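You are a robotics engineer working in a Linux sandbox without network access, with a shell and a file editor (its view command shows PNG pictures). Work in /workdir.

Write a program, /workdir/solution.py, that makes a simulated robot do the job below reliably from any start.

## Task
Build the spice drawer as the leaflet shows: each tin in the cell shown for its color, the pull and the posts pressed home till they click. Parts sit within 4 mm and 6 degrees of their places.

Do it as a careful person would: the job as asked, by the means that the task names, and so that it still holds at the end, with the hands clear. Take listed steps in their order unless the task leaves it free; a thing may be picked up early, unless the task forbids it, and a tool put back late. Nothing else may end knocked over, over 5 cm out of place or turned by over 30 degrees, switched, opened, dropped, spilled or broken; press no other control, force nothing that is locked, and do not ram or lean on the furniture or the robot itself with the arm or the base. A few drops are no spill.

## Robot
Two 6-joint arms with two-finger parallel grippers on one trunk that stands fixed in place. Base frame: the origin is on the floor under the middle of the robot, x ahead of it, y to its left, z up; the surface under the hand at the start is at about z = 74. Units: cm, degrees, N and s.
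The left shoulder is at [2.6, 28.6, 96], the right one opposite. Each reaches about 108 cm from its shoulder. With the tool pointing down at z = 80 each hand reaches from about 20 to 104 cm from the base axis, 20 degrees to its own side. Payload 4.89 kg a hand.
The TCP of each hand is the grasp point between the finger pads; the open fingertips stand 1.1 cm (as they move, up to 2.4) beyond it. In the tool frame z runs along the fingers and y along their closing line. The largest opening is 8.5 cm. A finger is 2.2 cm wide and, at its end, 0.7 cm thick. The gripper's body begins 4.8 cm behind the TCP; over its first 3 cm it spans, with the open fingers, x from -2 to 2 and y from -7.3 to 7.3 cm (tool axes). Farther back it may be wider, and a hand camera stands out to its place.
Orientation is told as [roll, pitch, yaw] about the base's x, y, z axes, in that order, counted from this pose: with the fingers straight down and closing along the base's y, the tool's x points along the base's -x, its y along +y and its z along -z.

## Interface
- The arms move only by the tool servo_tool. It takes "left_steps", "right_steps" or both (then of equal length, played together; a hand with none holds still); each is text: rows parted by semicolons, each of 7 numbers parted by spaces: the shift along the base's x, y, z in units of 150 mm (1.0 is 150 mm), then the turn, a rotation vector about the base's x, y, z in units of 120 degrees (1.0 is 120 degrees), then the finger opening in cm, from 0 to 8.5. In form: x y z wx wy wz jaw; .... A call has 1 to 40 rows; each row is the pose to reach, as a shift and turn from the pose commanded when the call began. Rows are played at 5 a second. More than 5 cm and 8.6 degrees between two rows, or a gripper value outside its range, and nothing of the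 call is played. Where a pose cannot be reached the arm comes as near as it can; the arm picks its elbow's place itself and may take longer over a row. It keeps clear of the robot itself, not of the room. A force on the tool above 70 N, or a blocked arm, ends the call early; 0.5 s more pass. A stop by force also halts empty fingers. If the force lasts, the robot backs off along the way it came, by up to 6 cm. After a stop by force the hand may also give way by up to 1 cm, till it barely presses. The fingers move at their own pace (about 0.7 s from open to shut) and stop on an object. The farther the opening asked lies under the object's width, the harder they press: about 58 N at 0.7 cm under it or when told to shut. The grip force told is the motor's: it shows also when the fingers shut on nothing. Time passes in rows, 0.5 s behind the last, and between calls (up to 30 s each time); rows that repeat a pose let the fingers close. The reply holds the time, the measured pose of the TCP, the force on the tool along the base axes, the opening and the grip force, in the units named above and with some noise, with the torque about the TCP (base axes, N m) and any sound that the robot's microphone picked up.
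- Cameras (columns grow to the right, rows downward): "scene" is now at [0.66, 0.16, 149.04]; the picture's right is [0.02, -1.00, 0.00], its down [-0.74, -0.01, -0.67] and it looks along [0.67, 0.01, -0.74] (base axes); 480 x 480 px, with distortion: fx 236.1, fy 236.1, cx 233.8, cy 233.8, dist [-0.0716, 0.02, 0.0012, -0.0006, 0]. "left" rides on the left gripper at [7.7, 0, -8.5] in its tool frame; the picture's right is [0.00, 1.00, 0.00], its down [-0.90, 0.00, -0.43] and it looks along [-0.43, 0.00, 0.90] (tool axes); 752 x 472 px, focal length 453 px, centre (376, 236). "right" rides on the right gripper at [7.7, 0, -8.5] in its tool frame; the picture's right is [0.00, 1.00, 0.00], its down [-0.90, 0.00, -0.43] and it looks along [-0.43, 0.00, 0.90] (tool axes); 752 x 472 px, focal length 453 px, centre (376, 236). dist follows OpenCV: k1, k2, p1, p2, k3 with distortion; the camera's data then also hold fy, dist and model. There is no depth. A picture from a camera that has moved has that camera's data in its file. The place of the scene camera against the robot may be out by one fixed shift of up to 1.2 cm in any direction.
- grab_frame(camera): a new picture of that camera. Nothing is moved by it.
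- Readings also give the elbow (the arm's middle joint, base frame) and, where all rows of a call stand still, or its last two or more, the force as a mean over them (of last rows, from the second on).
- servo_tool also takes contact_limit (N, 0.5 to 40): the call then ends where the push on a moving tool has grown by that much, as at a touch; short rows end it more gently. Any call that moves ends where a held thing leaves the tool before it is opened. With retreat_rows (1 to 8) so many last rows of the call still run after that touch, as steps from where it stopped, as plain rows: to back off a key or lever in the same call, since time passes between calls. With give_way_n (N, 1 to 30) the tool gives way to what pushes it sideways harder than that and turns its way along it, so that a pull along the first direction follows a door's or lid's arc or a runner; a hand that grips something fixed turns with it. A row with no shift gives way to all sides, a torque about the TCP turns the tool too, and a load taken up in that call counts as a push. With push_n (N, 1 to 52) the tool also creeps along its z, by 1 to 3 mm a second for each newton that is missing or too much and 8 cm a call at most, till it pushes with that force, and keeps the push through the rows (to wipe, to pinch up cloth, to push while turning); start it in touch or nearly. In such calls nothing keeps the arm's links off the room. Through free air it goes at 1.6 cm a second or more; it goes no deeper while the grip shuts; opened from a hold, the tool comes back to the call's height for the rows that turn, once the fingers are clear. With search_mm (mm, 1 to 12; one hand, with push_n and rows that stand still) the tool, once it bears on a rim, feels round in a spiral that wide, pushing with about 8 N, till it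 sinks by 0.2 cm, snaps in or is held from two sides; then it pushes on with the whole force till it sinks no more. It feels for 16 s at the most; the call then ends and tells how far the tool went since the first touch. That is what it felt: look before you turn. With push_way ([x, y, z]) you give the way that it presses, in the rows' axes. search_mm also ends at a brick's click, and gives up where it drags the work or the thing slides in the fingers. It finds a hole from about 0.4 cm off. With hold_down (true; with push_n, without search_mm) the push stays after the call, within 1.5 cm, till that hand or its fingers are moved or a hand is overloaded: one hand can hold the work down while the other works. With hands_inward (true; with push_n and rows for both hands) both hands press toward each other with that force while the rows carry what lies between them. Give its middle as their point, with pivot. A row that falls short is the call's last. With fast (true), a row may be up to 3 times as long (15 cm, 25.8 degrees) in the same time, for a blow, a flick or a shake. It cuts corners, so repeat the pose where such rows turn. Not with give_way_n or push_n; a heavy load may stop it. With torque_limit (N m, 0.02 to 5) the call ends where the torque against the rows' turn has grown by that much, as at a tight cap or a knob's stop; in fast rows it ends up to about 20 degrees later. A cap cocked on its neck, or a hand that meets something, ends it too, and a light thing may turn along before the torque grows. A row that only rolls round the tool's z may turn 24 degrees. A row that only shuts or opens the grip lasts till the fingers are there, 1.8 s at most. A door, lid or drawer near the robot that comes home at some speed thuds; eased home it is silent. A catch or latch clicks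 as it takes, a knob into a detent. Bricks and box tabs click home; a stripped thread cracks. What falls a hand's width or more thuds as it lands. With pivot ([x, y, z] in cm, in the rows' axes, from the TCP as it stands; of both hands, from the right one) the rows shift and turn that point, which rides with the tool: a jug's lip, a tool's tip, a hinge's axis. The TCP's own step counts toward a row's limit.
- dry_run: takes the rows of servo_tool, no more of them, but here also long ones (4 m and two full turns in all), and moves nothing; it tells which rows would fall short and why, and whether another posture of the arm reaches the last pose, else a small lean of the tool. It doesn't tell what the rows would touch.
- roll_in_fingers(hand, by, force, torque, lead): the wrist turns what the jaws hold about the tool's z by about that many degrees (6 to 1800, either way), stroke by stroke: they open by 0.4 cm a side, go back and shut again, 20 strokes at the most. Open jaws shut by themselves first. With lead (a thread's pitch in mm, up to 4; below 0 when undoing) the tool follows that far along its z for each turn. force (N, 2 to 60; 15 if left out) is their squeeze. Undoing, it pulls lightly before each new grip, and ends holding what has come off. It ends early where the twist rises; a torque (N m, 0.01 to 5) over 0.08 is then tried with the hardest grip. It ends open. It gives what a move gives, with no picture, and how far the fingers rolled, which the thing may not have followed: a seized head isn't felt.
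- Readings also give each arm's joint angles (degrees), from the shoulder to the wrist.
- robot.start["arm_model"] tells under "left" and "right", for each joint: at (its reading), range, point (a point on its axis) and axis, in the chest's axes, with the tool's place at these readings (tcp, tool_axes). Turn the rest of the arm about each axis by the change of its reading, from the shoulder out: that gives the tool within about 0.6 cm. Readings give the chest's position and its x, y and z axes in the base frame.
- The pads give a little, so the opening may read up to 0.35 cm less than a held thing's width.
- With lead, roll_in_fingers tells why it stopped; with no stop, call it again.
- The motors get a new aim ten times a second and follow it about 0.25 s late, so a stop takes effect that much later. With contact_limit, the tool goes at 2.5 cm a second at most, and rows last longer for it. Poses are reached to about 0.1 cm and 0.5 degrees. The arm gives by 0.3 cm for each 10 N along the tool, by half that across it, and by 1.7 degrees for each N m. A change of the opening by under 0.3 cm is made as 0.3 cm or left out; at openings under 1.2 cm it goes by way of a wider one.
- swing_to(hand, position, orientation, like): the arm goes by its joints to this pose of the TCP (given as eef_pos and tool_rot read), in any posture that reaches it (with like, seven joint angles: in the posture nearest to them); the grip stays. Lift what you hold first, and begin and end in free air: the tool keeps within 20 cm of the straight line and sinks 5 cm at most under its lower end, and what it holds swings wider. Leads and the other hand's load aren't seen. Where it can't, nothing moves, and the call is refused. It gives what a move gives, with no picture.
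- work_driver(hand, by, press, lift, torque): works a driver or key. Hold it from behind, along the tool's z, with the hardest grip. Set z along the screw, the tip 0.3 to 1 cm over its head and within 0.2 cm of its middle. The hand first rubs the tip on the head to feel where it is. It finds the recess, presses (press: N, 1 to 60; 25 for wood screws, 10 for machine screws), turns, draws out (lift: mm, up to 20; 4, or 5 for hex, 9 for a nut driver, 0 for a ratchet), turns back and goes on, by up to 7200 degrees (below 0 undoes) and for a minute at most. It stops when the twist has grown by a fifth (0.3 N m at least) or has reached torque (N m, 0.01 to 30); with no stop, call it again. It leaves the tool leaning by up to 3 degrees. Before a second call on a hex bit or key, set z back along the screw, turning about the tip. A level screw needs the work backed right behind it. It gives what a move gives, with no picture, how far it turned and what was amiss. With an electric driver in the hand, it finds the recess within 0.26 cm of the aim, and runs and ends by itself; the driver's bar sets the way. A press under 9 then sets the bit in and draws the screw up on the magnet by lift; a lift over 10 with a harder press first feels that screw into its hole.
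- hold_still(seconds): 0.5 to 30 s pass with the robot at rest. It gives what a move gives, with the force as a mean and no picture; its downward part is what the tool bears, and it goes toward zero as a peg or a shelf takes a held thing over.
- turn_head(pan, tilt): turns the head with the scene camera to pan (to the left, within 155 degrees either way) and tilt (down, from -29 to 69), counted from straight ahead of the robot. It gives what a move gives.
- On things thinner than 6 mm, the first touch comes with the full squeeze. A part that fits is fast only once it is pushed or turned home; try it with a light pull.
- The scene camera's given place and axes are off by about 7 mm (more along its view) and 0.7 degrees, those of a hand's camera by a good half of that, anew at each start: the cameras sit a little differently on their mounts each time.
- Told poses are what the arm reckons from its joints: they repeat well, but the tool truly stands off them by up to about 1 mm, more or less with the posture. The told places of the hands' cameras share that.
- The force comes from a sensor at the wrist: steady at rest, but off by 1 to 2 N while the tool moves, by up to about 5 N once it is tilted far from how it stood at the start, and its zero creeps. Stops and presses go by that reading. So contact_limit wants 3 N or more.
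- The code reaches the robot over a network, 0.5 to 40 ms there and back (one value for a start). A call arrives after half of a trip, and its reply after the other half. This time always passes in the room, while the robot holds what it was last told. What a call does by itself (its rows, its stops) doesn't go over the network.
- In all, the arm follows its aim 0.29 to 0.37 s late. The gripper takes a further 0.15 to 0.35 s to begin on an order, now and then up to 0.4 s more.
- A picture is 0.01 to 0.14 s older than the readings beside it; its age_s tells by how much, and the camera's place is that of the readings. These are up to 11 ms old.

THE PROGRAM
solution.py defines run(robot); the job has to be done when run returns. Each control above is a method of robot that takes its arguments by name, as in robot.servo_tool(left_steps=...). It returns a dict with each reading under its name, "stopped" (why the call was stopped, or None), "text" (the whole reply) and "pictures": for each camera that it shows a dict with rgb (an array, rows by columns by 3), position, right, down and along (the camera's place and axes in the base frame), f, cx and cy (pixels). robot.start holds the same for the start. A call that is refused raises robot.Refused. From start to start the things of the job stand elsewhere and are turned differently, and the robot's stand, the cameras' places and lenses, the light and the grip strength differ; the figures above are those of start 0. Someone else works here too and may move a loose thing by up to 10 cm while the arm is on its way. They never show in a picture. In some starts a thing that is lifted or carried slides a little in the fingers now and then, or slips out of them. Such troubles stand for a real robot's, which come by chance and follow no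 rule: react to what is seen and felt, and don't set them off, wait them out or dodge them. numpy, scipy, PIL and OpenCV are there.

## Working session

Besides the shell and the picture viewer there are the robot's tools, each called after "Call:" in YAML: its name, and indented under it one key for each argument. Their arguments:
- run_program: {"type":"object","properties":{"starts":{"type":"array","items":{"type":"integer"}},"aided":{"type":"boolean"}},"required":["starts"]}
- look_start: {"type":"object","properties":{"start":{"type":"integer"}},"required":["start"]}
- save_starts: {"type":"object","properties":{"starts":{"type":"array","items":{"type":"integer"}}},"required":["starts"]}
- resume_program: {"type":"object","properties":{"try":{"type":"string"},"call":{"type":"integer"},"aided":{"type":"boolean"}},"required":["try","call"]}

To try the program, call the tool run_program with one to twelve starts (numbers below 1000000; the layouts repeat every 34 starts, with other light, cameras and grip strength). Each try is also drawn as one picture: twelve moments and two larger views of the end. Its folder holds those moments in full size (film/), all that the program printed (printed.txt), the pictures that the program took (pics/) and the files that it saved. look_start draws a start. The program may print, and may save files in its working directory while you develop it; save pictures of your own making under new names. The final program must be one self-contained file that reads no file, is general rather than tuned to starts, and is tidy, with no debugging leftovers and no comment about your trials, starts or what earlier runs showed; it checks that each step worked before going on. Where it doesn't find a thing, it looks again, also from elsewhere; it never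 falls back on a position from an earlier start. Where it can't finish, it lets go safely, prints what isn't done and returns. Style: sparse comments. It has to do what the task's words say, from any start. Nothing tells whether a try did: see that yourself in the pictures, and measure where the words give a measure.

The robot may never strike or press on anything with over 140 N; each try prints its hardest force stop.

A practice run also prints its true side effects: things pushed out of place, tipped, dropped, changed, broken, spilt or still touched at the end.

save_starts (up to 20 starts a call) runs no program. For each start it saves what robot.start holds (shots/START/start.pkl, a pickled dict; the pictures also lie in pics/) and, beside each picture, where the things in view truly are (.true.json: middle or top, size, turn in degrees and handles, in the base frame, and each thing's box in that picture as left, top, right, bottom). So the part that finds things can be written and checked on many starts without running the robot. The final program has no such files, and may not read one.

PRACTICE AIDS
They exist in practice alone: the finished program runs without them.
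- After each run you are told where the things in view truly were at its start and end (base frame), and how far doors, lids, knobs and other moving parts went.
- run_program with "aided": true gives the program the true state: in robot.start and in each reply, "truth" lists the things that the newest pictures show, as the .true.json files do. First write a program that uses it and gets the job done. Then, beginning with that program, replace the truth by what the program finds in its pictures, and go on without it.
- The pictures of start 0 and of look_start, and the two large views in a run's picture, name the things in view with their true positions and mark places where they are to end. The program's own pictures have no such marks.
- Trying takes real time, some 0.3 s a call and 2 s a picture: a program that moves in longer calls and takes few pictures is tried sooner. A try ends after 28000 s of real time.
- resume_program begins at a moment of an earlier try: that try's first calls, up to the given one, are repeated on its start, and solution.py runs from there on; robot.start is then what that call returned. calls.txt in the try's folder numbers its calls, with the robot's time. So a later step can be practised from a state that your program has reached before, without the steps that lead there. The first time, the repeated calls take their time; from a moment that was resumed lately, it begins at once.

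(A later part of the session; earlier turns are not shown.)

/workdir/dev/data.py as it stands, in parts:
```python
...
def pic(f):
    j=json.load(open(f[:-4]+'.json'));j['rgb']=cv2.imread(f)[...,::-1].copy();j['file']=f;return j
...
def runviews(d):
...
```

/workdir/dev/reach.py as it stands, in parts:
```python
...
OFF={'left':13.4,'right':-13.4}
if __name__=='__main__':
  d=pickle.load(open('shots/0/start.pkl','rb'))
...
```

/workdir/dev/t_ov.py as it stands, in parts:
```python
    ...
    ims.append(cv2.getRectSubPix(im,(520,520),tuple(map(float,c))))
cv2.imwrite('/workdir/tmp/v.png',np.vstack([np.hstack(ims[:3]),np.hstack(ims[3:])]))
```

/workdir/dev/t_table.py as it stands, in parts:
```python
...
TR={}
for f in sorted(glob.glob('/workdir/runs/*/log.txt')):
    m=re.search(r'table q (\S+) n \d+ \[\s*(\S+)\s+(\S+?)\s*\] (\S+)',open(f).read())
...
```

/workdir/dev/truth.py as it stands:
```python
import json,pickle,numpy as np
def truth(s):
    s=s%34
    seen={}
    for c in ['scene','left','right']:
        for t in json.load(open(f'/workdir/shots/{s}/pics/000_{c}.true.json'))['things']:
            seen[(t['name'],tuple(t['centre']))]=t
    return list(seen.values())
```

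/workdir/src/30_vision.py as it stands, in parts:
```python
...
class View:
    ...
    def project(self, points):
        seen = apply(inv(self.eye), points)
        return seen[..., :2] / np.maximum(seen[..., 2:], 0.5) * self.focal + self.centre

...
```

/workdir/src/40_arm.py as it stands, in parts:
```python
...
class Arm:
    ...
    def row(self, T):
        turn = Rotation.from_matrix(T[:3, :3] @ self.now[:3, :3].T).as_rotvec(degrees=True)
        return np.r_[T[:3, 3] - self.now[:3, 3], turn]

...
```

Call:
run_program:
  starts: [170,172,173,174,175,178]

```text
start 170: the program ran to its end; ended at 3350 s after 1547 calls; force stops 0; side effects: none; picture: runs/034_start170/film.png
truly, at the start (base frame, cm): spice drawer box middle [69.7, 3.2, 77.1], turned -85.0 degrees; long divider middle [90.4, 10.7, 77.3], turned -105.0 degrees; long divider middle [93.9, 9.8, 77.3], turned -105.0 degrees; short divider middle [72.2, 42.8, 77.3], turned -10.0 degrees; short divider middle [71.6, 39.1, 77.3], turned -10.0 degrees; short divider middle [71.0, 35.3, 77.3], turned -10.0 degrees; slotted drawer front middle [69.1, 24.8, 80.6], turned -95.0 degrees; paprika tin middle [71.0, -28.6, 77.9], turned 178.0 degrees; basil tin middle [93.1, -10.8, 77.9], turned 94.0 degrees; curry tin middle [60.6, -23.6, 77.9], turned 10.0 degrees; salt tin middle [72.9, -19.9, 77.9], turned 60.0 degrees; gallery rail middle [79.6, -39.4, 76.1], turned -18.0 degrees; gallery rail middle [78.3, -43.4, 76.1], turned -18.0 degrees; edge pull middle [91.7, 31.4, 74.9], turned 173.0 degrees; rail post middle [84.2, -18.5, 78.1], turned -93.0 degrees; rail post middle [83.9, -22.7, 78.1], turned -93.0 degrees
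truly, at the end (base frame, cm): spice drawer box middle [69.8, 3.2, 77.1], turned -85.0 degrees; long divider middle [66.6, 2.4, 77.5], turned -85.0 degrees; long divider middle [73.1, 3.1, 77.5], turned -85.0 degrees; short divider middle [70.5, -3.8, 77.5], turned 5.0 degrees; short divider middle [69.9, 2.8, 77.5], turned 5.0 degrees; short divider middle [69.2, 9.3, 77.5], turned 6.0 degrees; slotted drawer front middle [68.3, 18.2, 80.2], turned -85.0 degrees; paprika tin middle [69.0, 12.7, 78.7], turned -177.0 degrees; basil tin middle [76.0, 6.6, 78.7], turned 114.0 degrees; curry tin middle [63.7, -1.2, 78.7], turned 16.0 degrees; salt tin middle [70.8, -7.1, 78.7], turned 65.0 degrees; gallery rail middle [80.2, 3.5, 80.7], turned 95.0 degrees; gallery rail middle [59.3, 1.8, 83.3], turned 95.0 degrees; edge pull middle [68.2, 19.0, 85.2], turned -85.0 degrees; rail post middle [84.2, -18.5, 78.1], turned -93.0 degrees; rail post middle [83.9, -22.7, 78.1], turned -93.0 degrees
The spice drawer is built.

start 172: the program ran to its end; ended at 1122 s after 500 calls; force stops 0; side effects: none; picture: runs/034_start172/film.png
truly, at the start (base frame, cm): spice drawer box middle [72.9, 4.7, 77.1], turned -95.0 degrees; long divider middle [90.6, 1.2, 77.3], turned -86.0 degrees; long divider middle [94.2, 1.4, 77.3], turned -86.0 degrees; short divider middle [72.9, 40.5, 77.3], turned -5.0 degrees; short divider middle [72.6, 36.8, 77.3], turned -5.0 degrees; short divider middle [72.3, 33.0, 77.3], turned -5.0 degrees; slotted drawer front middle [75.4, 25.2, 80.6], turned -88.0 degrees; paprika tin middle [65.9, -19.2, 77.9], turned 6.0 degrees; basil tin middle [97.4, -23.6, 77.9], turned -37.0 degrees; curry tin middle [80.0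, -49.3, 77.9], turned 58.0 degrees; salt tin middle [74.9, -18.2, 77.9], turned 113.0 degrees; gallery rail middle [70.8, -31.3, 76.1], turned -15.0 degrees; gallery rail middle [69.7, -35.4, 76.1], turned -15.0 degrees; edge pull middle [93.7, 44.9, 74.9], turned 9.0 degrees; rail post middle [87.0, -21.6, 78.1], turned -89.0 degrees; rail post middle [87.1, -25.8, 78.1], turned -89.0 degrees
truly, at the end (base frame, cm): spice drawer box middle [72.9, 4.8, 77.1], turned -95.0 degrees; long divider middle [69.6, 4.6, 77.5], turned -95.0 degrees; long divider middle [76.2, 4.0, 77.5], turned -95.0 degrees; short divider middle [72.9, 4.3, 77.5], turned -4.0 degrees; short divider middle [72.3, -2.3, 77.5], turned -5.0 degrees; short divider middle [73.4, 10.8, 77.5], turned -5.0 degrees; slotted drawer front middle [74.1, 19.7, 80.2], turned -95.0 degrees; paprika tin middle [73.7, 14.1, 78.7], turned 0.0 degrees; basil tin middle [79.6, 7.1, 78.7], turned -32.0 degrees; curry tin middle [65.9, 1.6, 78.7], turned 53.0 degrees; salt tin middle [71.9, -5.5, 78.7], turned 107.0 degrees; gallery rail middle [62.4, 5.2, 80.7], turned -95.0 degrees; gallery rail middle [83.2, 3.5, 80.7], turned 85.0 degrees; edge pull middle [74.2, 20.5, 85.2], turned -95.0 degrees; rail post middle [82.7, -34.8, 74.7], turned -173.0 degrees; rail rest middle [70.2, -33.3, 74.8], turned -105.0 degrees
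The spice drawer is built.

start 173: the program ran to its end; ended at 1846 s after 721 calls; force stops 0; side effects: none; picture: runs/034_start173/film.png
truly, at the start (base frame, cm): spice drawer box middle [70.4, 0.9, 77.1], turned -92.0 degrees; long divider middle [89.5, -5.1, 77.3], turned -86.0 degrees; long divider middle [93.1, -4.9, 77.3], turned -86.0 degrees; short divider middle [69.0, 42.1, 77.3], turned 20.0 degrees; short divider middle [70.3, 38.5, 77.3], turned 20.0 degrees; short divider middle [71.7, 35.0, 77.3], turned 20.0 degrees; slotted drawer front middle [71.5, 22.3, 80.6], turned -82.0 degrees; paprika tin middle [95.5, -32.8, 77.9], turned 144.0 degrees; basil tin middle [71.1, -20.2, 77.9], turned -100.0 degrees; curry tin middle [84.7, -45.7, 77.9], turned -22.0 degrees; salt tin middle [69.6, -30.7, 77.9], turned -72.0 degrees; gallery rail middle [67.0, -38.5, 76.1], turned -2.0 degrees; gallery rail middle [66.8, -42.7, 76.1], turned -2.0 degrees; edge pull middle [93.0, 25.5, 74.9], turned -176.0 degrees; rail post middle [82.5, -19.9, 78.1], turned -99.0 degrees; rail post middle [81.8, -24.1, 78.1], turned -99.0 degrees
truly, at the end (base frame, cm): spice drawer box middle [70.4, 0.9, 77.1], turned -92.0 degrees; long divider middle [67.1, 0.5, 77.5], turned -92.0 degrees; long divider middle [73.6, 0.3, 77.5], turned -92.0 degrees; short divider middle [70.1, -6.2, 77.5], turned -2.0 degrees; short divider middle [70.6, 7.0, 77.5], turned -2.0 degrees; short divider middle [70.4, 0.4, 77.5], turned -2.0 degrees; slotted drawer front middle [71.0, 15.9, 80.2], turned -92.0 degrees; paprika tin middle [70.8, 10.2, 78.7], turned 172.0 degrees; basil tin middle [77.0, 3.6, 78.7], turned -102.0 degrees; curry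 tin middle [63.6, -2.6, 78.7], turned -24.0 degrees; salt tin middle [70.0, -9.4, 78.7], turned -74.0 degrees; gallery rail middle [66.9, -40.0, 76.1], turned -4.0 degrees; gallery rail middle [67.0, -41.4, 76.1], turned -4.0 degrees; edge pull middle [71.0, 16.6, 85.2], turned -92.0 degrees; rail post middle [82.5, -19.9, 78.1], turned -99.0 degrees; rail post middle [81.9, -24.1, 78.1], turned -85.0 degrees
The spice drawer is built.

start 174: the program ran to its end; ended at 1139 s after 622 calls; force stops 0; side effects: none; picture: runs/034_start174/film.png
truly, at the start (base frame, cm): spice drawer box middle [69.9, -3.7, 77.1], turned -86.0 degrees; long divider middle [87.2, -5.3, 77.3], turned -92.0 degrees; long divider middle [90.8, -5.4, 77.3], turned -92.0 degrees; short divider middle [73.9, 38.0, 77.3], turned 4.0 degrees; short divider middle [74.2, 34.2, 77.3], turned 4.0 degrees; short divider middle [74.5, 30.4, 77.3], turned 4.0 degrees; slotted drawer front middle [76.3, 16.9, 80.6], turned -92.0 degrees; paprika tin middle [69.5, -34.9, 77.9], turned -105.0 degrees; basil tin middle [68.5, -24.5, 77.9], turned -101.0 degrees; curry tin middle [53.2, -26.5, 77.9], turned 11.0 degrees; salt tin middle [79.8, -54.4, 77.9], turned 47.0 degrees; gallery rail middle [72.0, -41.7, 76.1], turned 0.0 degrees; gallery rail middle [72.0, -45.9, 76.1], turned 0.0 degrees; edge pull middle [92.7, 42.5, 74.9], turned 23.0 degrees; rail post middle [85.1, -24.1, 78.1], turned -91.0 degrees; rail post middle [85.0, -28.3, 78.1], turned -91.0 degrees
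truly, at the end (base frame, cm): spice drawer box middle [69.9, -3.7, 77.1], turned -86.0 degrees; long divider middle [66.7, -4.4, 77.5], turned -86.0 degrees; long divider middle [73.3, -3.9, 77.5], turned -86.0 degrees; short divider middle [70.4, -10.8, 77.5], turned 4.0 degrees; short divider middle [69.9, -4.1, 77.5], turned 4.0 degrees; short divider middle [69.5, 2.4, 77.5], turned 4.0 degrees; slotted drawer front middle [68.8, 11.3, 80.2], turned -86.0 degrees; paprika tin middle [69.3, 5.6, 78.7], turned -101.0 degrees; basil tin middle [76.3, -0.5, 78.7], turned -96.0 degrees; curry tin middle [63.6, -7.9, 78.7], turned 14.0 degrees; salt tin middle [70.6, -14.0, 78.7], turned 52.0 degrees; gallery rail middle [80.3, -3.5, 84.3], turned 94.0 degrees; gallery rail middle [59.6, -5.0, 84.3], turned -86.0 degrees; edge pull middle [68.7, 12.1, 85.2], turned -86.0 degrees; rail post middle [60.4, -15.9, 81.9], turned -107.0 degrees; rail rest middle [72.0, -43.8, 74.8], turned -90.0 degrees
The spice drawer is built.

start 175: the program ran to its end; ended at 1220 s after 634 calls; force stops 0; side effects: none; picture: runs/034_start175/film.png
truly, at the start (base frame, cm): spice drawer box middle [69.0, 4.2, 77.1], turned -93.0 degrees; long divider middle [89.3, 2.7, 77.3], turned -94.0 degrees; long divider middle [92.8, 2.4, 77.3], turned -94.0 degrees; short divider middle [72.5, 43.1, 77.3], turned 5.0 degrees; short divider middle [72.8, 39.3, 77.3], turned 5.0 degrees; short divider middle [73.2, 35.5, 77.3], turned 5.0 degrees; slotted drawer front middle [70.6, 25.4, 80.6], turned -88.0 degrees; paprika tin middle [66.7, -20.9, 77.9], turned 85.0 degrees; basil tin middle [67.7, -29.6, 77.9], turned -87.0 degrees; curry tin middle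 [84.1, -18.0, 77.9], turned 3.0 degrees; salt tin middle [70.7, -49.1, 77.9], turned 150.0 degrees; gallery rail middle [74.4, -37.5, 76.1], turned 2.0 degrees; gallery rail middle [74.5, -41.7, 76.1], turned 2.0 degrees; edge pull middle [91.1, 23.8, 74.9], turned 148.0 degrees; rail post middle [76.2, -19.8, 78.1], turned -90.0 degrees; rail post middle [76.3, -24.0, 78.1], turned -90.0 degrees
truly, at the end (base frame, cm): spice drawer box middle [69.0, 4.2, 77.1], turned -93.0 degrees; long divider middle [65.7, 3.9, 77.5], turned -93.0 degrees; long divider middle [72.3, 3.6, 77.5], turned -93.0 degrees; short divider middle [68.6, -2.9, 77.5], turned -3.0 degrees; short divider middle [69.0, 3.7, 77.5], turned -3.0 degrees; short divider middle [69.3, 10.4, 77.5], turned -3.0 degrees; slotted drawer front middle [69.8, 19.2, 80.2], turned -93.0 degrees; paprika tin middle [69.4, 13.6, 78.7], turned 82.0 degrees; basil tin middle [75.8, 6.9, 78.7], turned -91.0 degrees; curry tin middle [62.1, 0.8, 78.7], turned 0.0 degrees; salt tin middle [68.4, -6.0, 78.7], turned 147.0 degrees; gallery rail middle [79.3, 3.1, 84.3], turned 87.0 degrees; gallery rail middle [58.6, 4.3, 84.3], turned 87.0 degrees; edge pull middle [69.8, 20.0, 85.2], turned -93.0 degrees; rail post middle [58.0, -6.7, 81.9], turned -106.0 degrees; rail post middle [59.2, 15.3, 81.9], turned -123.0 degrees
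The spice drawer is built.

start 178: the program ran to its end; ended at 1292 s after 581 calls; force stops 0; side effects: none; picture: runs/034_start178/film.png
truly, at the start (base frame, cm): spice drawer box middle [69.6, 4.9, 77.1], turned -88.0 degrees; long divider middle [89.7, 3.7, 77.3], turned -88.0 degrees; long divider middle [93.3, 3.8, 77.3], turned -88.0 degrees; short divider middle [69.9, 45.0, 77.3], turned -12.0 degrees; short divider middle [69.0, 41.3, 77.3], turned -12.0 degrees; short divider middle [68.2, 37.6, 77.3], turned -12.0 degrees; slotted drawer front middle [83.2, 25.4, 80.6], turned -85.0 degrees; paprika tin middle [91.3, -41.4, 77.9], turned 90.0 degrees; basil tin middle [103.3, -28.1, 77.9], turned -111.0 degrees; curry tin middle [92.2, -23.1, 77.9], turned -167.0 degrees; salt tin middle [69.5, -27.9, 77.9], turned -83.0 degrees; gallery rail middle [71.3, -36.7, 76.1], turned -2.0 degrees; gallery rail middle [71.2, -40.9, 76.1], turned -2.0 degrees; edge pull middle [89.0, 39.3, 74.9], turned 118.0 degrees; rail post middle [82.1, -18.7, 78.1], turned -82.0 degrees; rail post middle [82.7, -22.8, 78.1], turned -82.0 degrees
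truly, at the end (base frame, cm): spice drawer box middle [69.6, 4.9, 77.1], turned -88.0 degrees; long divider middle [66.3, 4.3, 77.5], turned -88.0 degrees; long divider middle [72.9, 4.5, 77.5], turned -88.0 degrees; short divider middle [69.4, 10.9, 77.5], turned 2.0 degrees; short divider middle [69.8, -2.3, 77.5], turned 2.0 degrees; short divider middle [69.6, 4.4, 77.5], turned 2.0 degrees; slotted drawer front middle [69.1, 19.9, 80.2], turned -88.0 degrees; paprika tin middle [69.3, 14.3, 78.7], turned 92.0 degrees; basil tin middle [76.1, 7.8, 78.7], turned -94.0 degrees; curry tin middle [63.1, 0.8, 78.7], turned -166.0 degrees; salt tin middle [70.0, -5.5, 78.7], turned -81.0 degrees; gallery rail middle [80.0, 4.6, 80.7], turned 92.0 degrees; gallery rail middle [59.3, 4.2, 80.7], turned -88.0 degrees; edge pull middle [69.1, 20.6, 85.2], turned -88.0 degrees; rail post middle [82.1, -18.7, 78.1], turned -82.0 degrees; rail post middle [82.7, -22.8, 78.1], turned -82.0 degrees
The spice drawer is built.
```

```bash
cd /workdir; for s in 170 172 173 174 175 178; do echo "== $s"; awk '/===== rail/{exit} /===== pull/{p=1} p' runs/034_start$s/log.txt | grep -h "DROP\|dragged\|pressed on\|TROUBLE\|^hunt\|^found\|FAILED\|^chose post.* w [^1]" | sed -E "s/\['#([0-9]+)'[^]]*\]/\1/; s/ +/ /g" | cut -c1-110 | head -26; done
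```

```text
== 170
DROP post 2 [ 77.97 -31.17 83.01]
TROUBLE the post slipped out of the fingers
hunt post 345 q 0.36 off 5.7 [ 82.36 -34.75 75.66] [ 0.85 -0.16 -0.49]
hunt post 351 q 0.38 off 23.9 [100.24 -18.83 78.38] [ 0.45 -0.39 0.8 ]
hunt post 375 q 0.44 off 0.3 [ 82.25 -34.92 75.58] [0.86 0.18 0.48]
found post [ 82.25 -34.92 75.58] [71.13 61.38 0. ]
 pressed on 0 56 0.29
TROUBLE the post is not home
hunt post 442 q 0.49 off 0.0 [58.36 12.7 81.89] [-0.02 -0. 1. ]
hunt post 448 q 0.48 off 0.0 [58.37 12.69 81.9 ] [ 0.02 -0. 1. ]
found post [58.36 12.7 81.89] [-84.16 0. 0. ]
 pressed on 0 56 0.21
TROUBLE the post is not home
hunt post 515 q 0.51 off 0.1 [58.45 12.61 81.9 ] [0.01 0. 1. ]
hunt post 521 q 0.50 off 0.0 [58.44 12.59 81.91] [0.01 0. 1. ]
found post [58.45 12.61 81.9 ] [-80.89 0. -0. ]
 pressed on 0 56 0.25
TROUBLE the post is not home
hunt post 591 q 0.51 off 0.2 [58.51 12.67 81.88] [-0.01 0. 1. ]
hunt post 597 q 0.51 off 0.0 [58.5 12.67 81.92] [-0.01 0.01 1. ]
found post [58.51 12.67 81.88] [-93.93 0. 0. ]
 pressed on 0 56 0.14
TROUBLE the post is not home
hunt post 668 q 0.50 off 0.2 [58.51 12.7 81.9 ] [-0.01 -0. 1. ]
hunt post 674 q 0.50 off 0.0 [58.51 12.7 81.94] [-0.01 0. 1. ]
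found post [58.51 12.7 81.9 ] [-86.22 0. 0. ]
== 172
DROP post 2 [ 82.13 -30.58 84.04]
TROUBLE the post slipped out of the fingers
hunt post 381 q 0.27 off 6.5 [ 79.38 -36.56 76.38] [-0.01 -0.99 -0.11]
hunt post 388 q 0.27 off 4.4 [ 83.33 -34.66 77.9 ] [-0.04 -0.03 1. ]
hunt post 413 q 0.25 off 1.9 [ 83.31 -35.31 76.73] [ 0.46 -0.54 0.7 ]
hunt post 419 q 0.31 off 2.6 [ 80.83 -36.14 78.18] [ 0.43 -0.28 -0.86]
hunt post 444 q 0.27 off 4.4 [ 83.83 -36.07 75.65] [-0.67 0.15 0.73]
FAILED post the post was not found
== 173
DROP pull 1 [90.92 29.03 82.35]
TROUBLE the pull slipped out of the fingers
hunt pull 215 q 0.59 off 8.8 [99.12 25.97 74.99] [ 0. 0.03 -1. ]
found pull [99.12 25.97 74.92] [ 98.87 -0. 180. ]
DROP post 4 [ 71.8 -29.63 83.01]
TROUBLE the post slipped out of the fingers
hunt post 385 q 0.27 off 2.0 [ 72.17 -31.57 74.85] [ 0.52 0.85 -0.03]
hunt post 391 q 0.28 off 12.0 [ 76.39 -42.85 74.99] [ 0.01 1. -0.07]
hunt post 415 q 0.28 off 0.4 [ 75.27 -41.39 78.51] [-0.3 -0.03 0.95]
hunt post 421 q 0.33 off 4.8 [ 71.26 -44.11 78.23] [-0.39 -0.06 0.92]
hunt post 445 q 0.33 off 1.6 [ 76.76 -40.01 75.17] [-0.01 0.97 0.26]
found post [ 76.76 -40.01 75.17] [ 3.96 74.96 0. ]
DROP post 1 [ 77.88 -23.75 84.02]
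TROUBLE the post slipped out of the fingers
hunt post 510 q 0.41 off 16.8 [ 81.92 -24.01 77.96] [0.01 0.01 1. ]
hunt post 516 q 0.40 off 0.1 [ 81.93 -24.09 78.03] [ 0. -0.01 1. ]
hunt post 522 q 0.45 off 0.0 [ 81.92 -24.08 78.08] [-0. -0.01 1. ]
found post [ 81.92 -24.08 78.1 ] [-166.27 0. 0. ]
hunt post 528 q 0.35 off 16.4 [ 77. -40.08 74.62] [ 0.99 -0.01 -0.11]
hunt post 534 q 0.27 off 1.1 [ 75.88 -40.19 77.34] [ 0.13 0.05 -0.99]
hunt post 558 q 0.33 off 0.1 [ 75.62 -41.14 75.75] [ 0.93 -0.36 -0.03]
hunt post 564 q 0.38 off 0.2 [ 75.62 -41.33 75.42] [0.93 0.37 0.07]
found post [ 75.62 -41.33 75.42] [86.21 90. 0. ]
chose post right 4.7 w 6.2 grip [-1.43 -0.59 -3.1 ] [-105. 0. 90.] at [ -3.79 -15. 0. ] 7.6 0
TROUBLE the fingers missed the post
hunt post 595 q 0.25 off 9.2 [ 73.43 -32.39 75.27] [ 0.47 -0.66 0.58]
== 174
DROP pull 1 [90.88 36.03 79.81]
TROUBLE the pull slipped out of the fingers
hunt pull 253 q 0.71 off 6.5 [92.6 42.21 74.95] [-0.01 0.01 1. ]
found pull [92.6 42.21 74.92] [-69.6 0. 0. ]
DROP post 2 [ 79.35 -32.19 82.97]
TROUBLE the post slipped out of the fingers
hunt post 443 q 0.60 off 4.5 [ 83.87 -32.28 79.5 ] [ 0.01 -0.01 1. ]
found post [ 83.87 -32.28 79.5 ] [-143.2 0. 0. ]
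== 175
DROP pull 2 [90.76 25.74 87.2 ]
TROUBLE the pull slipped out of the fingers
hunt pull 220 q 0.59 off 1.6 [91.28 24.2 74.93] [0.01 0.02 1. ]
found pull [91.28 24.2 74.92] [70.29 -0. 0. ]
DROP post 5 [ 67.5 -26.38 83.05]
TROUBLE the post slipped out of the fingers
hunt post 383 q 0.71 off 3.4 [ 67.83 -29.76 74.85] [ 0.15 -0.99 0.01]
found post [ 67.83 -29.76 74.7 ] [150.14 90. 0. ]
DROP post 4 [ 68.34 -25.7 83. ]
TROUBLE the post slipped out of the fingers
hunt post 450 q 0.67 off 3.0 [ 66.84 -28.35 74.87] [-0. -1. 0.01]
found post [ 66.84 -28.35 74.7 ] [171.44 90. 0. ]
DROP post 1 [ 80.01 -24.25 84.09]
TROUBLE the post slipped out of the fingers
hunt post 516 q 0.56 off 6.7 [ 86.84 -23.59 74.83] [0. 1. 0.02]
found post [ 86.84 -23.59 74.7 ] [-177.44 90. 0. ]
== 178
DROP pull 1 [83.22 35.97 80.13]
TROUBLE the pull slipped out of the fingers
hunt pull 220 q 0.61 off 5.5 [88.13 38.35 74.9 ] [-0.01 -0.01 1. ]
found pull [88.13 38.35 74.92] [27.08 0. -0. ]
DROP post 3 [ 76.28 -29.05 83. ]
TROUBLE the post slipped out of the fingers
hunt post 393 q 0.29 off 4.9 [ 77.99 -33.58 74.6 ] [ 0. -1. 0.04]
hunt post 399 q 0.27 off 0.0 [ 77.99 -33.55 74.53] [-1. 0. 0.07]
hunt post 422 q 0.26 off 2.7 [123.27 23.88 74.58] [1. 0. 0.07]
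hunt post 428 q 0.28 off 15.5 [123.39 39.35 74.39] [ 1. -0.01 -0.09]
hunt post 452 q 0.29 off 3.4 [123.04 26.64 74.25] [-1. 0. 0.01]
FAILED post the post was not found
```

```bash
cd /workdir/dev; cat > crop.py <<'E'
from data import *
def crops(rows,half=70,sc=2.5):
    ims=[]
    for run,ns,c in rows:
        V=runviews('/workdir/runs/'+run);row=[]
        for n in ns:
            v=V[n];u=v.project(np.array([c],float))[0].astype(int).clip(0,(751,471));im=np.pad(pic(v.file)['rgb'][...,::-1],((half,half),(half,half),(0,0)))[u[1]:u[1]+2*half,u[0]:u[0]+2*half].astype(float)
            m=np.quantile(im,.98);o=cv2.resize((255*np.clip(im/m,0,1)**.6).astype(np.uint8)[::-1,::-1],None,fx=sc,fy=sc,interpolation=cv2.INTER_CUBIC)
            cv2.putText(o,'%d max %d'%(n,m),(4,16),0,.5,(0,255,255),1);row.append(o)
        ims.append(np.hstack(row))
    cv2.imwrite('/workdir/tmp/v.png',np.vstack(ims))
if __name__=='__main__':
    crops((('034_start172',(381,383,386,388,390),(82.7,-34.8,74.7)),('034_start178',(393,395,397,399,401),(78,-33.55,74.7)),('034_start173',(385,387,389,391,393),(72.2,-31.6,74.7)),('034_start170',(345,347,349,375,377),(82.3,-34.9,75.5))),64,2.5)
E
grep -h "^hunt post" ../runs/034_start1{72,78,73,70}/log.txt | cut -c1-40 | awk 'NR<3|| (NR>5&&NR<8) || (NR>10&&NR<13)'; python3 crop.py
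```

```text
hunt post ['#381', '#383', '#386'] q 0.2
hunt post ['#388', '#390', '#393'] q 0.2
hunt post ['#393', '#395', '#397'] q 0.2
hunt post ['#399', '#401', '#403'] q 0.2
hunt post ['#385', '#387', '#389'] q 0.2
hunt post ['#391', '#393', '#395'] q 0.2
```

```bash
cd /workdir; ls; ls dev src; wc -l src/*.py; cat build.sh; ls tries 2>/dev/null | tail -5
```

```text
build.sh
dev
pics
runs
shots
solution.py
src
start0
tmp
tools_montage.py
dev:
crop.py
data.py
drag.py
drop.py
ed.py
exp1.py
exp2.py
exp3.py
fake.py
falls.py
lg.sh
m1.py
m2.py
m3.py
m4.py
mini.py
mk_sights.py
pics.py
plot_layouts.py
quiet.py
reach.py
show.py
slip.py
sum.sh
t_155.py
t_cal.py
t_cal2.py
t_col.py
t_d0.py
t_d1.py
t_falls.py
t_find.py
t_find2.py
t_h2.py
t_h3.py
t_ho.py
t_hunt.py
t_ih.py
t_l2.py
t_leaf.py
t_leaf2.py
t_leaf3.py
t_low.py
t_ov.py
t_p.py
t_pit.py
t_pit0.py
t_plan.py
t_pull.py
t_rescue.py
t_s.py
t_s2.py
t_scan.py
t_sight.py
t_table.py
t_table2.py
t_way.py
t_way2.py
t_x.py
t_x2.py
tb.py
tilt.py
trace.py
truth.py
vis0.py

src:
10_geom.py
20_parts.py
30_vision.py
35_hunt.py
40_arm.py
50_plan.py
60_bench.py
70_job.py
   154 src/10_geom.py
   151 src/20_parts.py
   394 src/30_vision.py
   126 src/35_hunt.py
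   191 src/40_arm.py
   190 src/50_plan.py
   303 src/60_bench.py
   625 src/70_job.py
  2134 total
#!/bin/bash
# usage: build.sh extra-files...
cd /workdir
for f in src/*.py "$@"; do cat $f; echo; echo; done | python3 -c "import sys;print(sys.stdin.read().rstrip())" > solution.py
```

```bash
cd /workdir; cat src/60_bench.py
```

```text
# ---------------------------------------------------------------- what stands where

STOCK = {FRONT: 1, **{tin: 1 for tin in TINS.values()}, SHORT: 3, LONG: 2, POST: 4, RAIL: 2, PULL: 1}
NO_LOAD = np.zeros((0, 3))
WHOLE_TABLE = (38, 62)


class Thing:
    """home is its place in its rest or on the table, seat its pose in the box's frame once it is fitted.

    misses counts how often it was not found where it was thought to be.
    """

    def __init__(self, shape, T):
        self.shape, self.pose, self.home, self.seat, self.misses = shape, T, T, None, 0

    @property
    def at_home(self):
        return self.pose is self.home

    @property
    def upright(self):
        return self.pose[2, 2] > 0.9999

    def correct(self, T):
        self.home, self.pose = T if self.at_home else self.home, T

    @property
    def rest(self):
        return self.home, RESTS.get(self.shape, [])


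def turned_like(T, old):
    """Of a pose and its half turn, the one nearer to an earlier pose."""
    return T if T[:3, 0] @ old[:3, 0] > 0 else T @ pose(yaw=180)


class Bench:
    """Knows the table and the things on it, and gets the arms about."""

    def __init__(self, robot):
        self.arms = [Arm(robot, "right"), Arm(robot, "left")]
        self.table = find_table(robot.start["pictures"]["scene"])
        self.things, self.views, self.table_doubt = [], [], 4.0
        self.box = self.leaflet = self.plan = self.busy = None

    def other(self, arm):
        return self.arms[arm is self.arms[0]]

    def stock(self, shape):
        return [t for t in self.things if t.shape is shape and t.seat is None]

    def seated(self, shape):
        return [t for t in self.things if t.shape is shape and t.seat is not None]

    def placed(self, *skip):
        return [(t.pose, t.shape.solids) for t in self.things if t not in skip]

    def around(self, *skip):
        return self.placed(*skip) + [t.rest for t in self.things]

    def stand(self):
        """The leaflet with its stand, or the whole strip that it may be in."""
        leaflet, half = (self.table @ pose((6, 0, 0)), 40) if self.leaflet is None else (self.leaflet, 22)
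        return leaflet @ pose(pitch=30), [block((-0.7, 5), (-half, half), (0, 30.5))]

    def planner(self, arm, skip=(), load=NO_LOAD, alone=False):
        room = TABLE.solids + [block((-150, 60), (self.table_doubt - 61.9, -90), (-74, 150)), block((36, 70), (-90, 150), (-74, 150))]
        walls = [(self.table, room), self.stand(), (np.eye(4), [block((-10, 21), (-57, 57), (0, 81))])]
        things = self.placed(*skip) + [t.rest for t in self.things if not (t in skip and t.at_home and len(load))]
        if self.plan is None:
            things.append((self.table, [block((-35, 35), (-60, 60), (0, 13))]))
        return Planner(arm, None if alone else self.other(arm), walls, things, load)

    def set_box(self, T):
        self.box.pose = BOX.standing(T)
        for thing in self.things:
            if thing.seat is not None:
                thing.pose = self.box.pose @ thing.seat

    # ---- getting about

    def go(self, arm, goals, planner, jaw=WIDE, holding=False):
        """Takes the arm to the first of the goals that it finds a way to."""
        for goal in itertools.islice(goals, 4):
            path = planner.route(arm.now, goal, jaw if holding else max(jaw, arm.width))
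            if path:
                if arm.play(path + [goal], None if holding else jaw):
                    return True
                if arm.stopped and not holding:
                    self.table_doubt += 1.0
                    raise Trouble("the %s arm met something" % arm.name)
                return False
        return False

    def park(self, arm):
        planner = self.planner(arm)
        goals = (tool((x, arm.side * y, 106), arm.side * yaw)
                 for x, y in ((40, 42), (44, 34), (44, 24)) for yaw in (0, -30, 30, -60, 60))
        return self.go(arm, (T for T in goals if planner.free(T, WIDE, 2)), planner)

    def use(self, arm):
        """Sends the other arm out of the way."""
        if self.busy is not arm:
            self.park(self.other(arm))
        self.busy = arm

    def nearest_arms(self, point):
        return sorted(self.arms, key=lambda a: np.linalg.norm(point[:2] - a.base[:2]) - 8 * (a is self.busy))

    def view_of(self, arm, target, distance, yaw=None, **options):
        self.use(arm)
        planner = self.planner(arm)
        yaw = angles(self.table)[0] if yaw is None else yaw
        return arm.look() if self.go(arm, planner.viewpoints(target, distance, yaw, **options), planner) else None

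    # ---- looking

    def survey(self, shift=0.0):
        spots = [apply(self.table, (x + shift / 2, y + shift, 2)) for x, y in
                 ((-14, -42), (10, -42), (10, -14), (-14, -14), (-14, 14), (10, 14), (10, 42), (-14, 42))]
        for spot in spots:
            for arm in self.arms if spot[1] < 0 else self.arms[::-1]:
                view = self.view_of(arm, spot, 42)
                if view:
                    view.tone = table_tone(view, self.table)
                    self.views.append(view)
                    break
        for arm in self.arms:
            arm.camera.tone = np.median([v.tone for v in self.views if v.camera is arm.camera] or [v.tone for v in self.views], axis=0)

    def find_all(self, shape, count, others):
        for enough, shift in ((0.7, 7), (0.6, -7), (0.45, None)):
            poses = find(shape, count, self.views, self.table, WHOLE_TABLE, others, enough)
            if len(poses) == count:
                return poses
            if shift:
                self.survey(shift)
        raise Trouble("the %s was not found" % shape.name)

    def calibrate(self, arm, around):
        """Corrects the arm's camera on the box; gives the close views."""
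        centre, close = self.box.pose[:3, 3], []
        heading = np.degrees(np.arctan2(*(centre - arm.base)[1::-1]))
        for turn, distance in ((110, 30), (40, 26), (-40, 34), (-110, 30))[::arm.side]:
            close.append(self.view_of(arm, centre, distance, heading + turn, spread=(0, -15, 15, -30, 30, -50, 50)))
        close = [v for v in close if v]
        for views in (close + [v for v in self.views if v.camera is arm.camera], close):
            box, used = calibrate(arm.camera, self.box.pose, views, around)
            if len([v for v in close if v in used]) >= min(3, max(len(close), 1)):
                self.box.pose = box
                note("calibrated", arm.name, arm.camera.error, len(used), box[:3, 3], angles(box))  #dev
                return close
            arm.camera.error = np.zeros(7)
            found = find(BOX, 1, close[-2:], self.box.pose, (14, 14), [])
            self.box.pose = found[0] if found else self.box.pose
        return []

    def turn_right_way(self, thing, views):
        """Settles which way round a part stands, with more looks from its sides where that isn't plain."""
        for side in (30, 210, 120, 300, 70, 250, None):
            around = self.around(thing)
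            T, margin = which_way(thing.shape, thing.pose, views, around)
            thing.correct(T)
            note("which way", thing.shape.name, angles(thing.pose)[0], margin)  #dev
            if margin > 9 or side is None:
                return
            arm, yaw = self.nearest_arms(thing.pose[:3, 3])[0], np.degrees(np.arctan2(thing.pose[1, 3], thing.pose[0, 3])) + side - 60
            view = self.view_of(arm, thing.pose[:3, 3] - (0, 0, 2), 27, yaw, sight=apply(pose(yaw=yaw), (0.64, 0, -0.77)))
            if view:
                views = views + [view]
                thing.correct(Fit(thing.shape, thing.pose, [view], (0.7, 0.7, 0, 0, 0, 2), around).pose)

    def read_leaflet(self):
        ahead = self.table[:3, :3] @ (0.82, 0, -0.57)
        views = [v for v in self.views if abs(apply(inv(self.table), v.hand[:3, 3])[1]) < 25]
        for y, distance in ((-4, 36), (-12, 32), (4, 32), (-18, 38), (12, 38)):
            target = apply(self.table, (16, y, 7)) if self.leaflet is None else apply(self.leaflet, on_sheet(10.5 + y / 4, 6))
            view = self.view_of(self.nearest_arms(target)[0], target, distance, sight=ahead)
            if view:
                views.append(view)
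                self.leaflet = find_leaflet(views, self.table, self.placed())
                plan = self.leaflet is not None and read_plan(view, self.leaflet)
                if plan:
                    return plan
        raise Trouble("the leaflet could not be read")

    def look_round(self):
        self.survey()
        self.box = Thing(BOX, self.find_all(BOX, 1, [])[0])
        front = find(FRONT, 1, self.views, self.table, WHOLE_TABLE, [])
        close = []
        for arm in sorted(self.arms, key=lambda a: a is not self.busy):
            around = [(T, FRONT.solids) for T in front]
            close += self.calibrate(arm, around) or self.calibrate(arm, around)
        self.things = [self.box]
        for shape, count in STOCK.items():
            if shape is POST:
                rack = Thing(POST_RACK, self.find_all(POST_RACK, 1, self.things)[0])
                self.things += [rack] + [Thing(POST, rack.pose @ pose((x, 0, 4.8))) for x in (-6.3, -2.1, 2.1, 6.3)]
            else:
                self.things += [Thing(shape, T) for T in self.find_all(shape, count, self.things)]
        fit = Fit(TABLE, self.table, self.views, (5.5, 5, 0, 0, 0, 3), self.placed())
        note("table q %.2f n %d" % (fit.quality, fit.seen), fit.pose[:2, 3], angles(fit.pose)[0].round(1), untwist(inv(self.table) @ fit.pose), fit.doubt)  #dev
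        if fit.quality > 0.3:
            self.table, self.table_doubt = fit.pose, self.table_doubt - 4
        for t in self.things: note(t.shape.name, t.pose[:3, 3], angles(t.pose)[0].round(1))  #dev
        self.plan = self.read_leaflet()
        note(self.plan, "leaflet", untwist(inv(self.table) @ self.leaflet))  #dev
        self.turn_right_way(self.box, close)
        for shape in (FRONT, PULL):
            self.turn_right_way(self.stock(shape)[0], self.views + close)
        pickle.dump((self.table, self.leaflet, [(t.shape.name, t.pose) for t in self.things]), open("bench.pkl", "wb"))  #dev

    def look_again(self, shape):
        """Finds the box and the loose parts of this shape anew."""
        self.views = []
        self.survey()
        inside = [t for t in self.things if t.seat is not None]
        fit = Fit(BOX, self.box.pose, self.views, (0.5, 0.5, 0, 0, 0, 1), self.placed(self.box))
        note("box again q %.2f" % fit.quality, untwist(inv(self.box.pose) @ fit.pose))  #dev
        if fit.quality < 0.4:
            others = [t for t in self.things if t not in inside + [self.box]]
            self.set_box(turned_like(self.find_all(BOX, 1, others)[0], self.box.pose))
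        standing = [t for t in self.stock(shape) if t.at_home and t.misses < 2]
        others = [t for t in self.things if t.shape is not shape or t in inside]
        if shape is POST:
            rack = self.stock(POST_RACK)[0]
            others.remove(rack)
            T = turned_like(self.find_all(POST_RACK, 1, others)[0], rack.pose)
            self.move_stock(POST, T @ inv(rack.pose))
            rack.correct(T)
        elif standing:
            poses = find(shape, len(self.stock(shape)), self.views, self.table, WHOLE_TABLE, others)
            costs = [[gap(part.pose, T)[0] for T in poses] for part in standing]
            pairs = [(standing[i], poses[j]) for i, j in zip(*linear_sum_assignment(costs))]
            standing = [part for part, _ in pairs]
            for part, T in pairs:
                note("again", shape.name, untwist(inv(part.pose) @ turned_like(T, part.pose)))  #dev
                part.correct(turned_like(T, part.pose))
        for part in self.stock(shape):
            if part not in standing:
                self.hunt(part)

    def views_round(self, point, heading):
        """Close views of a point from three sides."""
        views = []
        for yaw in np.degrees(np.arctan2(point[1], point[0])) + heading + np.array([0, 120, 240]):
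            sight = apply(pose(yaw=yaw), (0.5, 0, -0.87))
            for arm in self.nearest_arms(point):
                view = self.view_of(arm, point, 33, sight=sight)
                if view:
                    views.append(view)
                    break
        return views

    def hunt(self, part):
        """Finds a part that may lie anywhere in any attitude, beginning where it was last known."""
        shape, around = part.shape, self.around(part) + [self.stand()]
        table = raised(self.table, TABLE_Z - self.table[2, 3])
        likely, views, best = [part.pose, part.home], [], (0, None)
        for attempt in range(5):
            place = np.r_[apply(likely[0], shape.middle)[:2], TABLE_Z]
            views = self.views_round(place + (0, 0, 2), 40 * attempt) + views[:3]
            area = shifted(table, place - table[:3, 3])
            quality, T = find_fallen(shape, views + self.views, area, [20 + shape.high[0] / 2] * 2, around, likely)
            off = np.linalg.norm(apply(T, shape.middle)[:2] - place[:2])
            note("hunt", shape.name, [v.number for v in views[:3]], "q %.2f off %.1f" % (quality, off), apply(T, shape.middle), T[2, :3])  #dev
            best = max(best, (quality * (off < 12), T), key=lambda found: found[0])
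            if best[0] > 0.52 - 0.05 * attempt:
                return self.set_found(part, best[1], views)
            if quality < 0.4 and attempt % 2:
                self.survey(7 * (attempt - 2))
                T = find_fallen(shape, self.views, table, WHOLE_TABLE, around)[1]
            likely = [T] + likely
        raise Trouble("the %s was not found" % shape.name)

    def set_found(self, part, T, views):
        shape = part.shape
        if shape in (LONG, SHORT):
            T = which_way(shape, T, views, self.around(part))[0]
        part.pose = T = squared(shape, T)
        note("found", shape.name, apply(T, shape.middle), angles(T))  #dev
        if part.upright and abs(T[2, 3] - TABLE_Z - shape.top) < 0.01 and (shape not in RESTS or gap(T, part.home)[0] < 6):
            part.home = T
        if part.upright and shape.period == 360:
            self.turn_right_way(part, views)

    def move_stock(self, shape, change):
        for thing in self.things:
            if thing.shape is shape:
                at_home, thing.home = thing.at_home, change @ thing.home
                thing.pose = thing.home if at_home else thing.pose

    def sight(self, part, view):
        """Corrects an upright part's pose by a close view, or tells that it isn't there."""
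        fit = Fit(part.shape, part.pose, [view], (0.45, 0.45, 0, 0, 0, 1.5 * bool(part.shape.period)), self.around(part))
        note("sight", part.shape.name, view.number, "q %.2f n %d" % (fit.quality, fit.seen), untwist(inv(part.pose) @ fit.pose)[[0, 1, 5]])  #dev
        if fit.seen >= 15:
            if fit.quality < 0.27:
                part.misses += 1
                raise Trouble("the %s is not where it was" % part.shape.name)
            part.correct(fit.pose)
```

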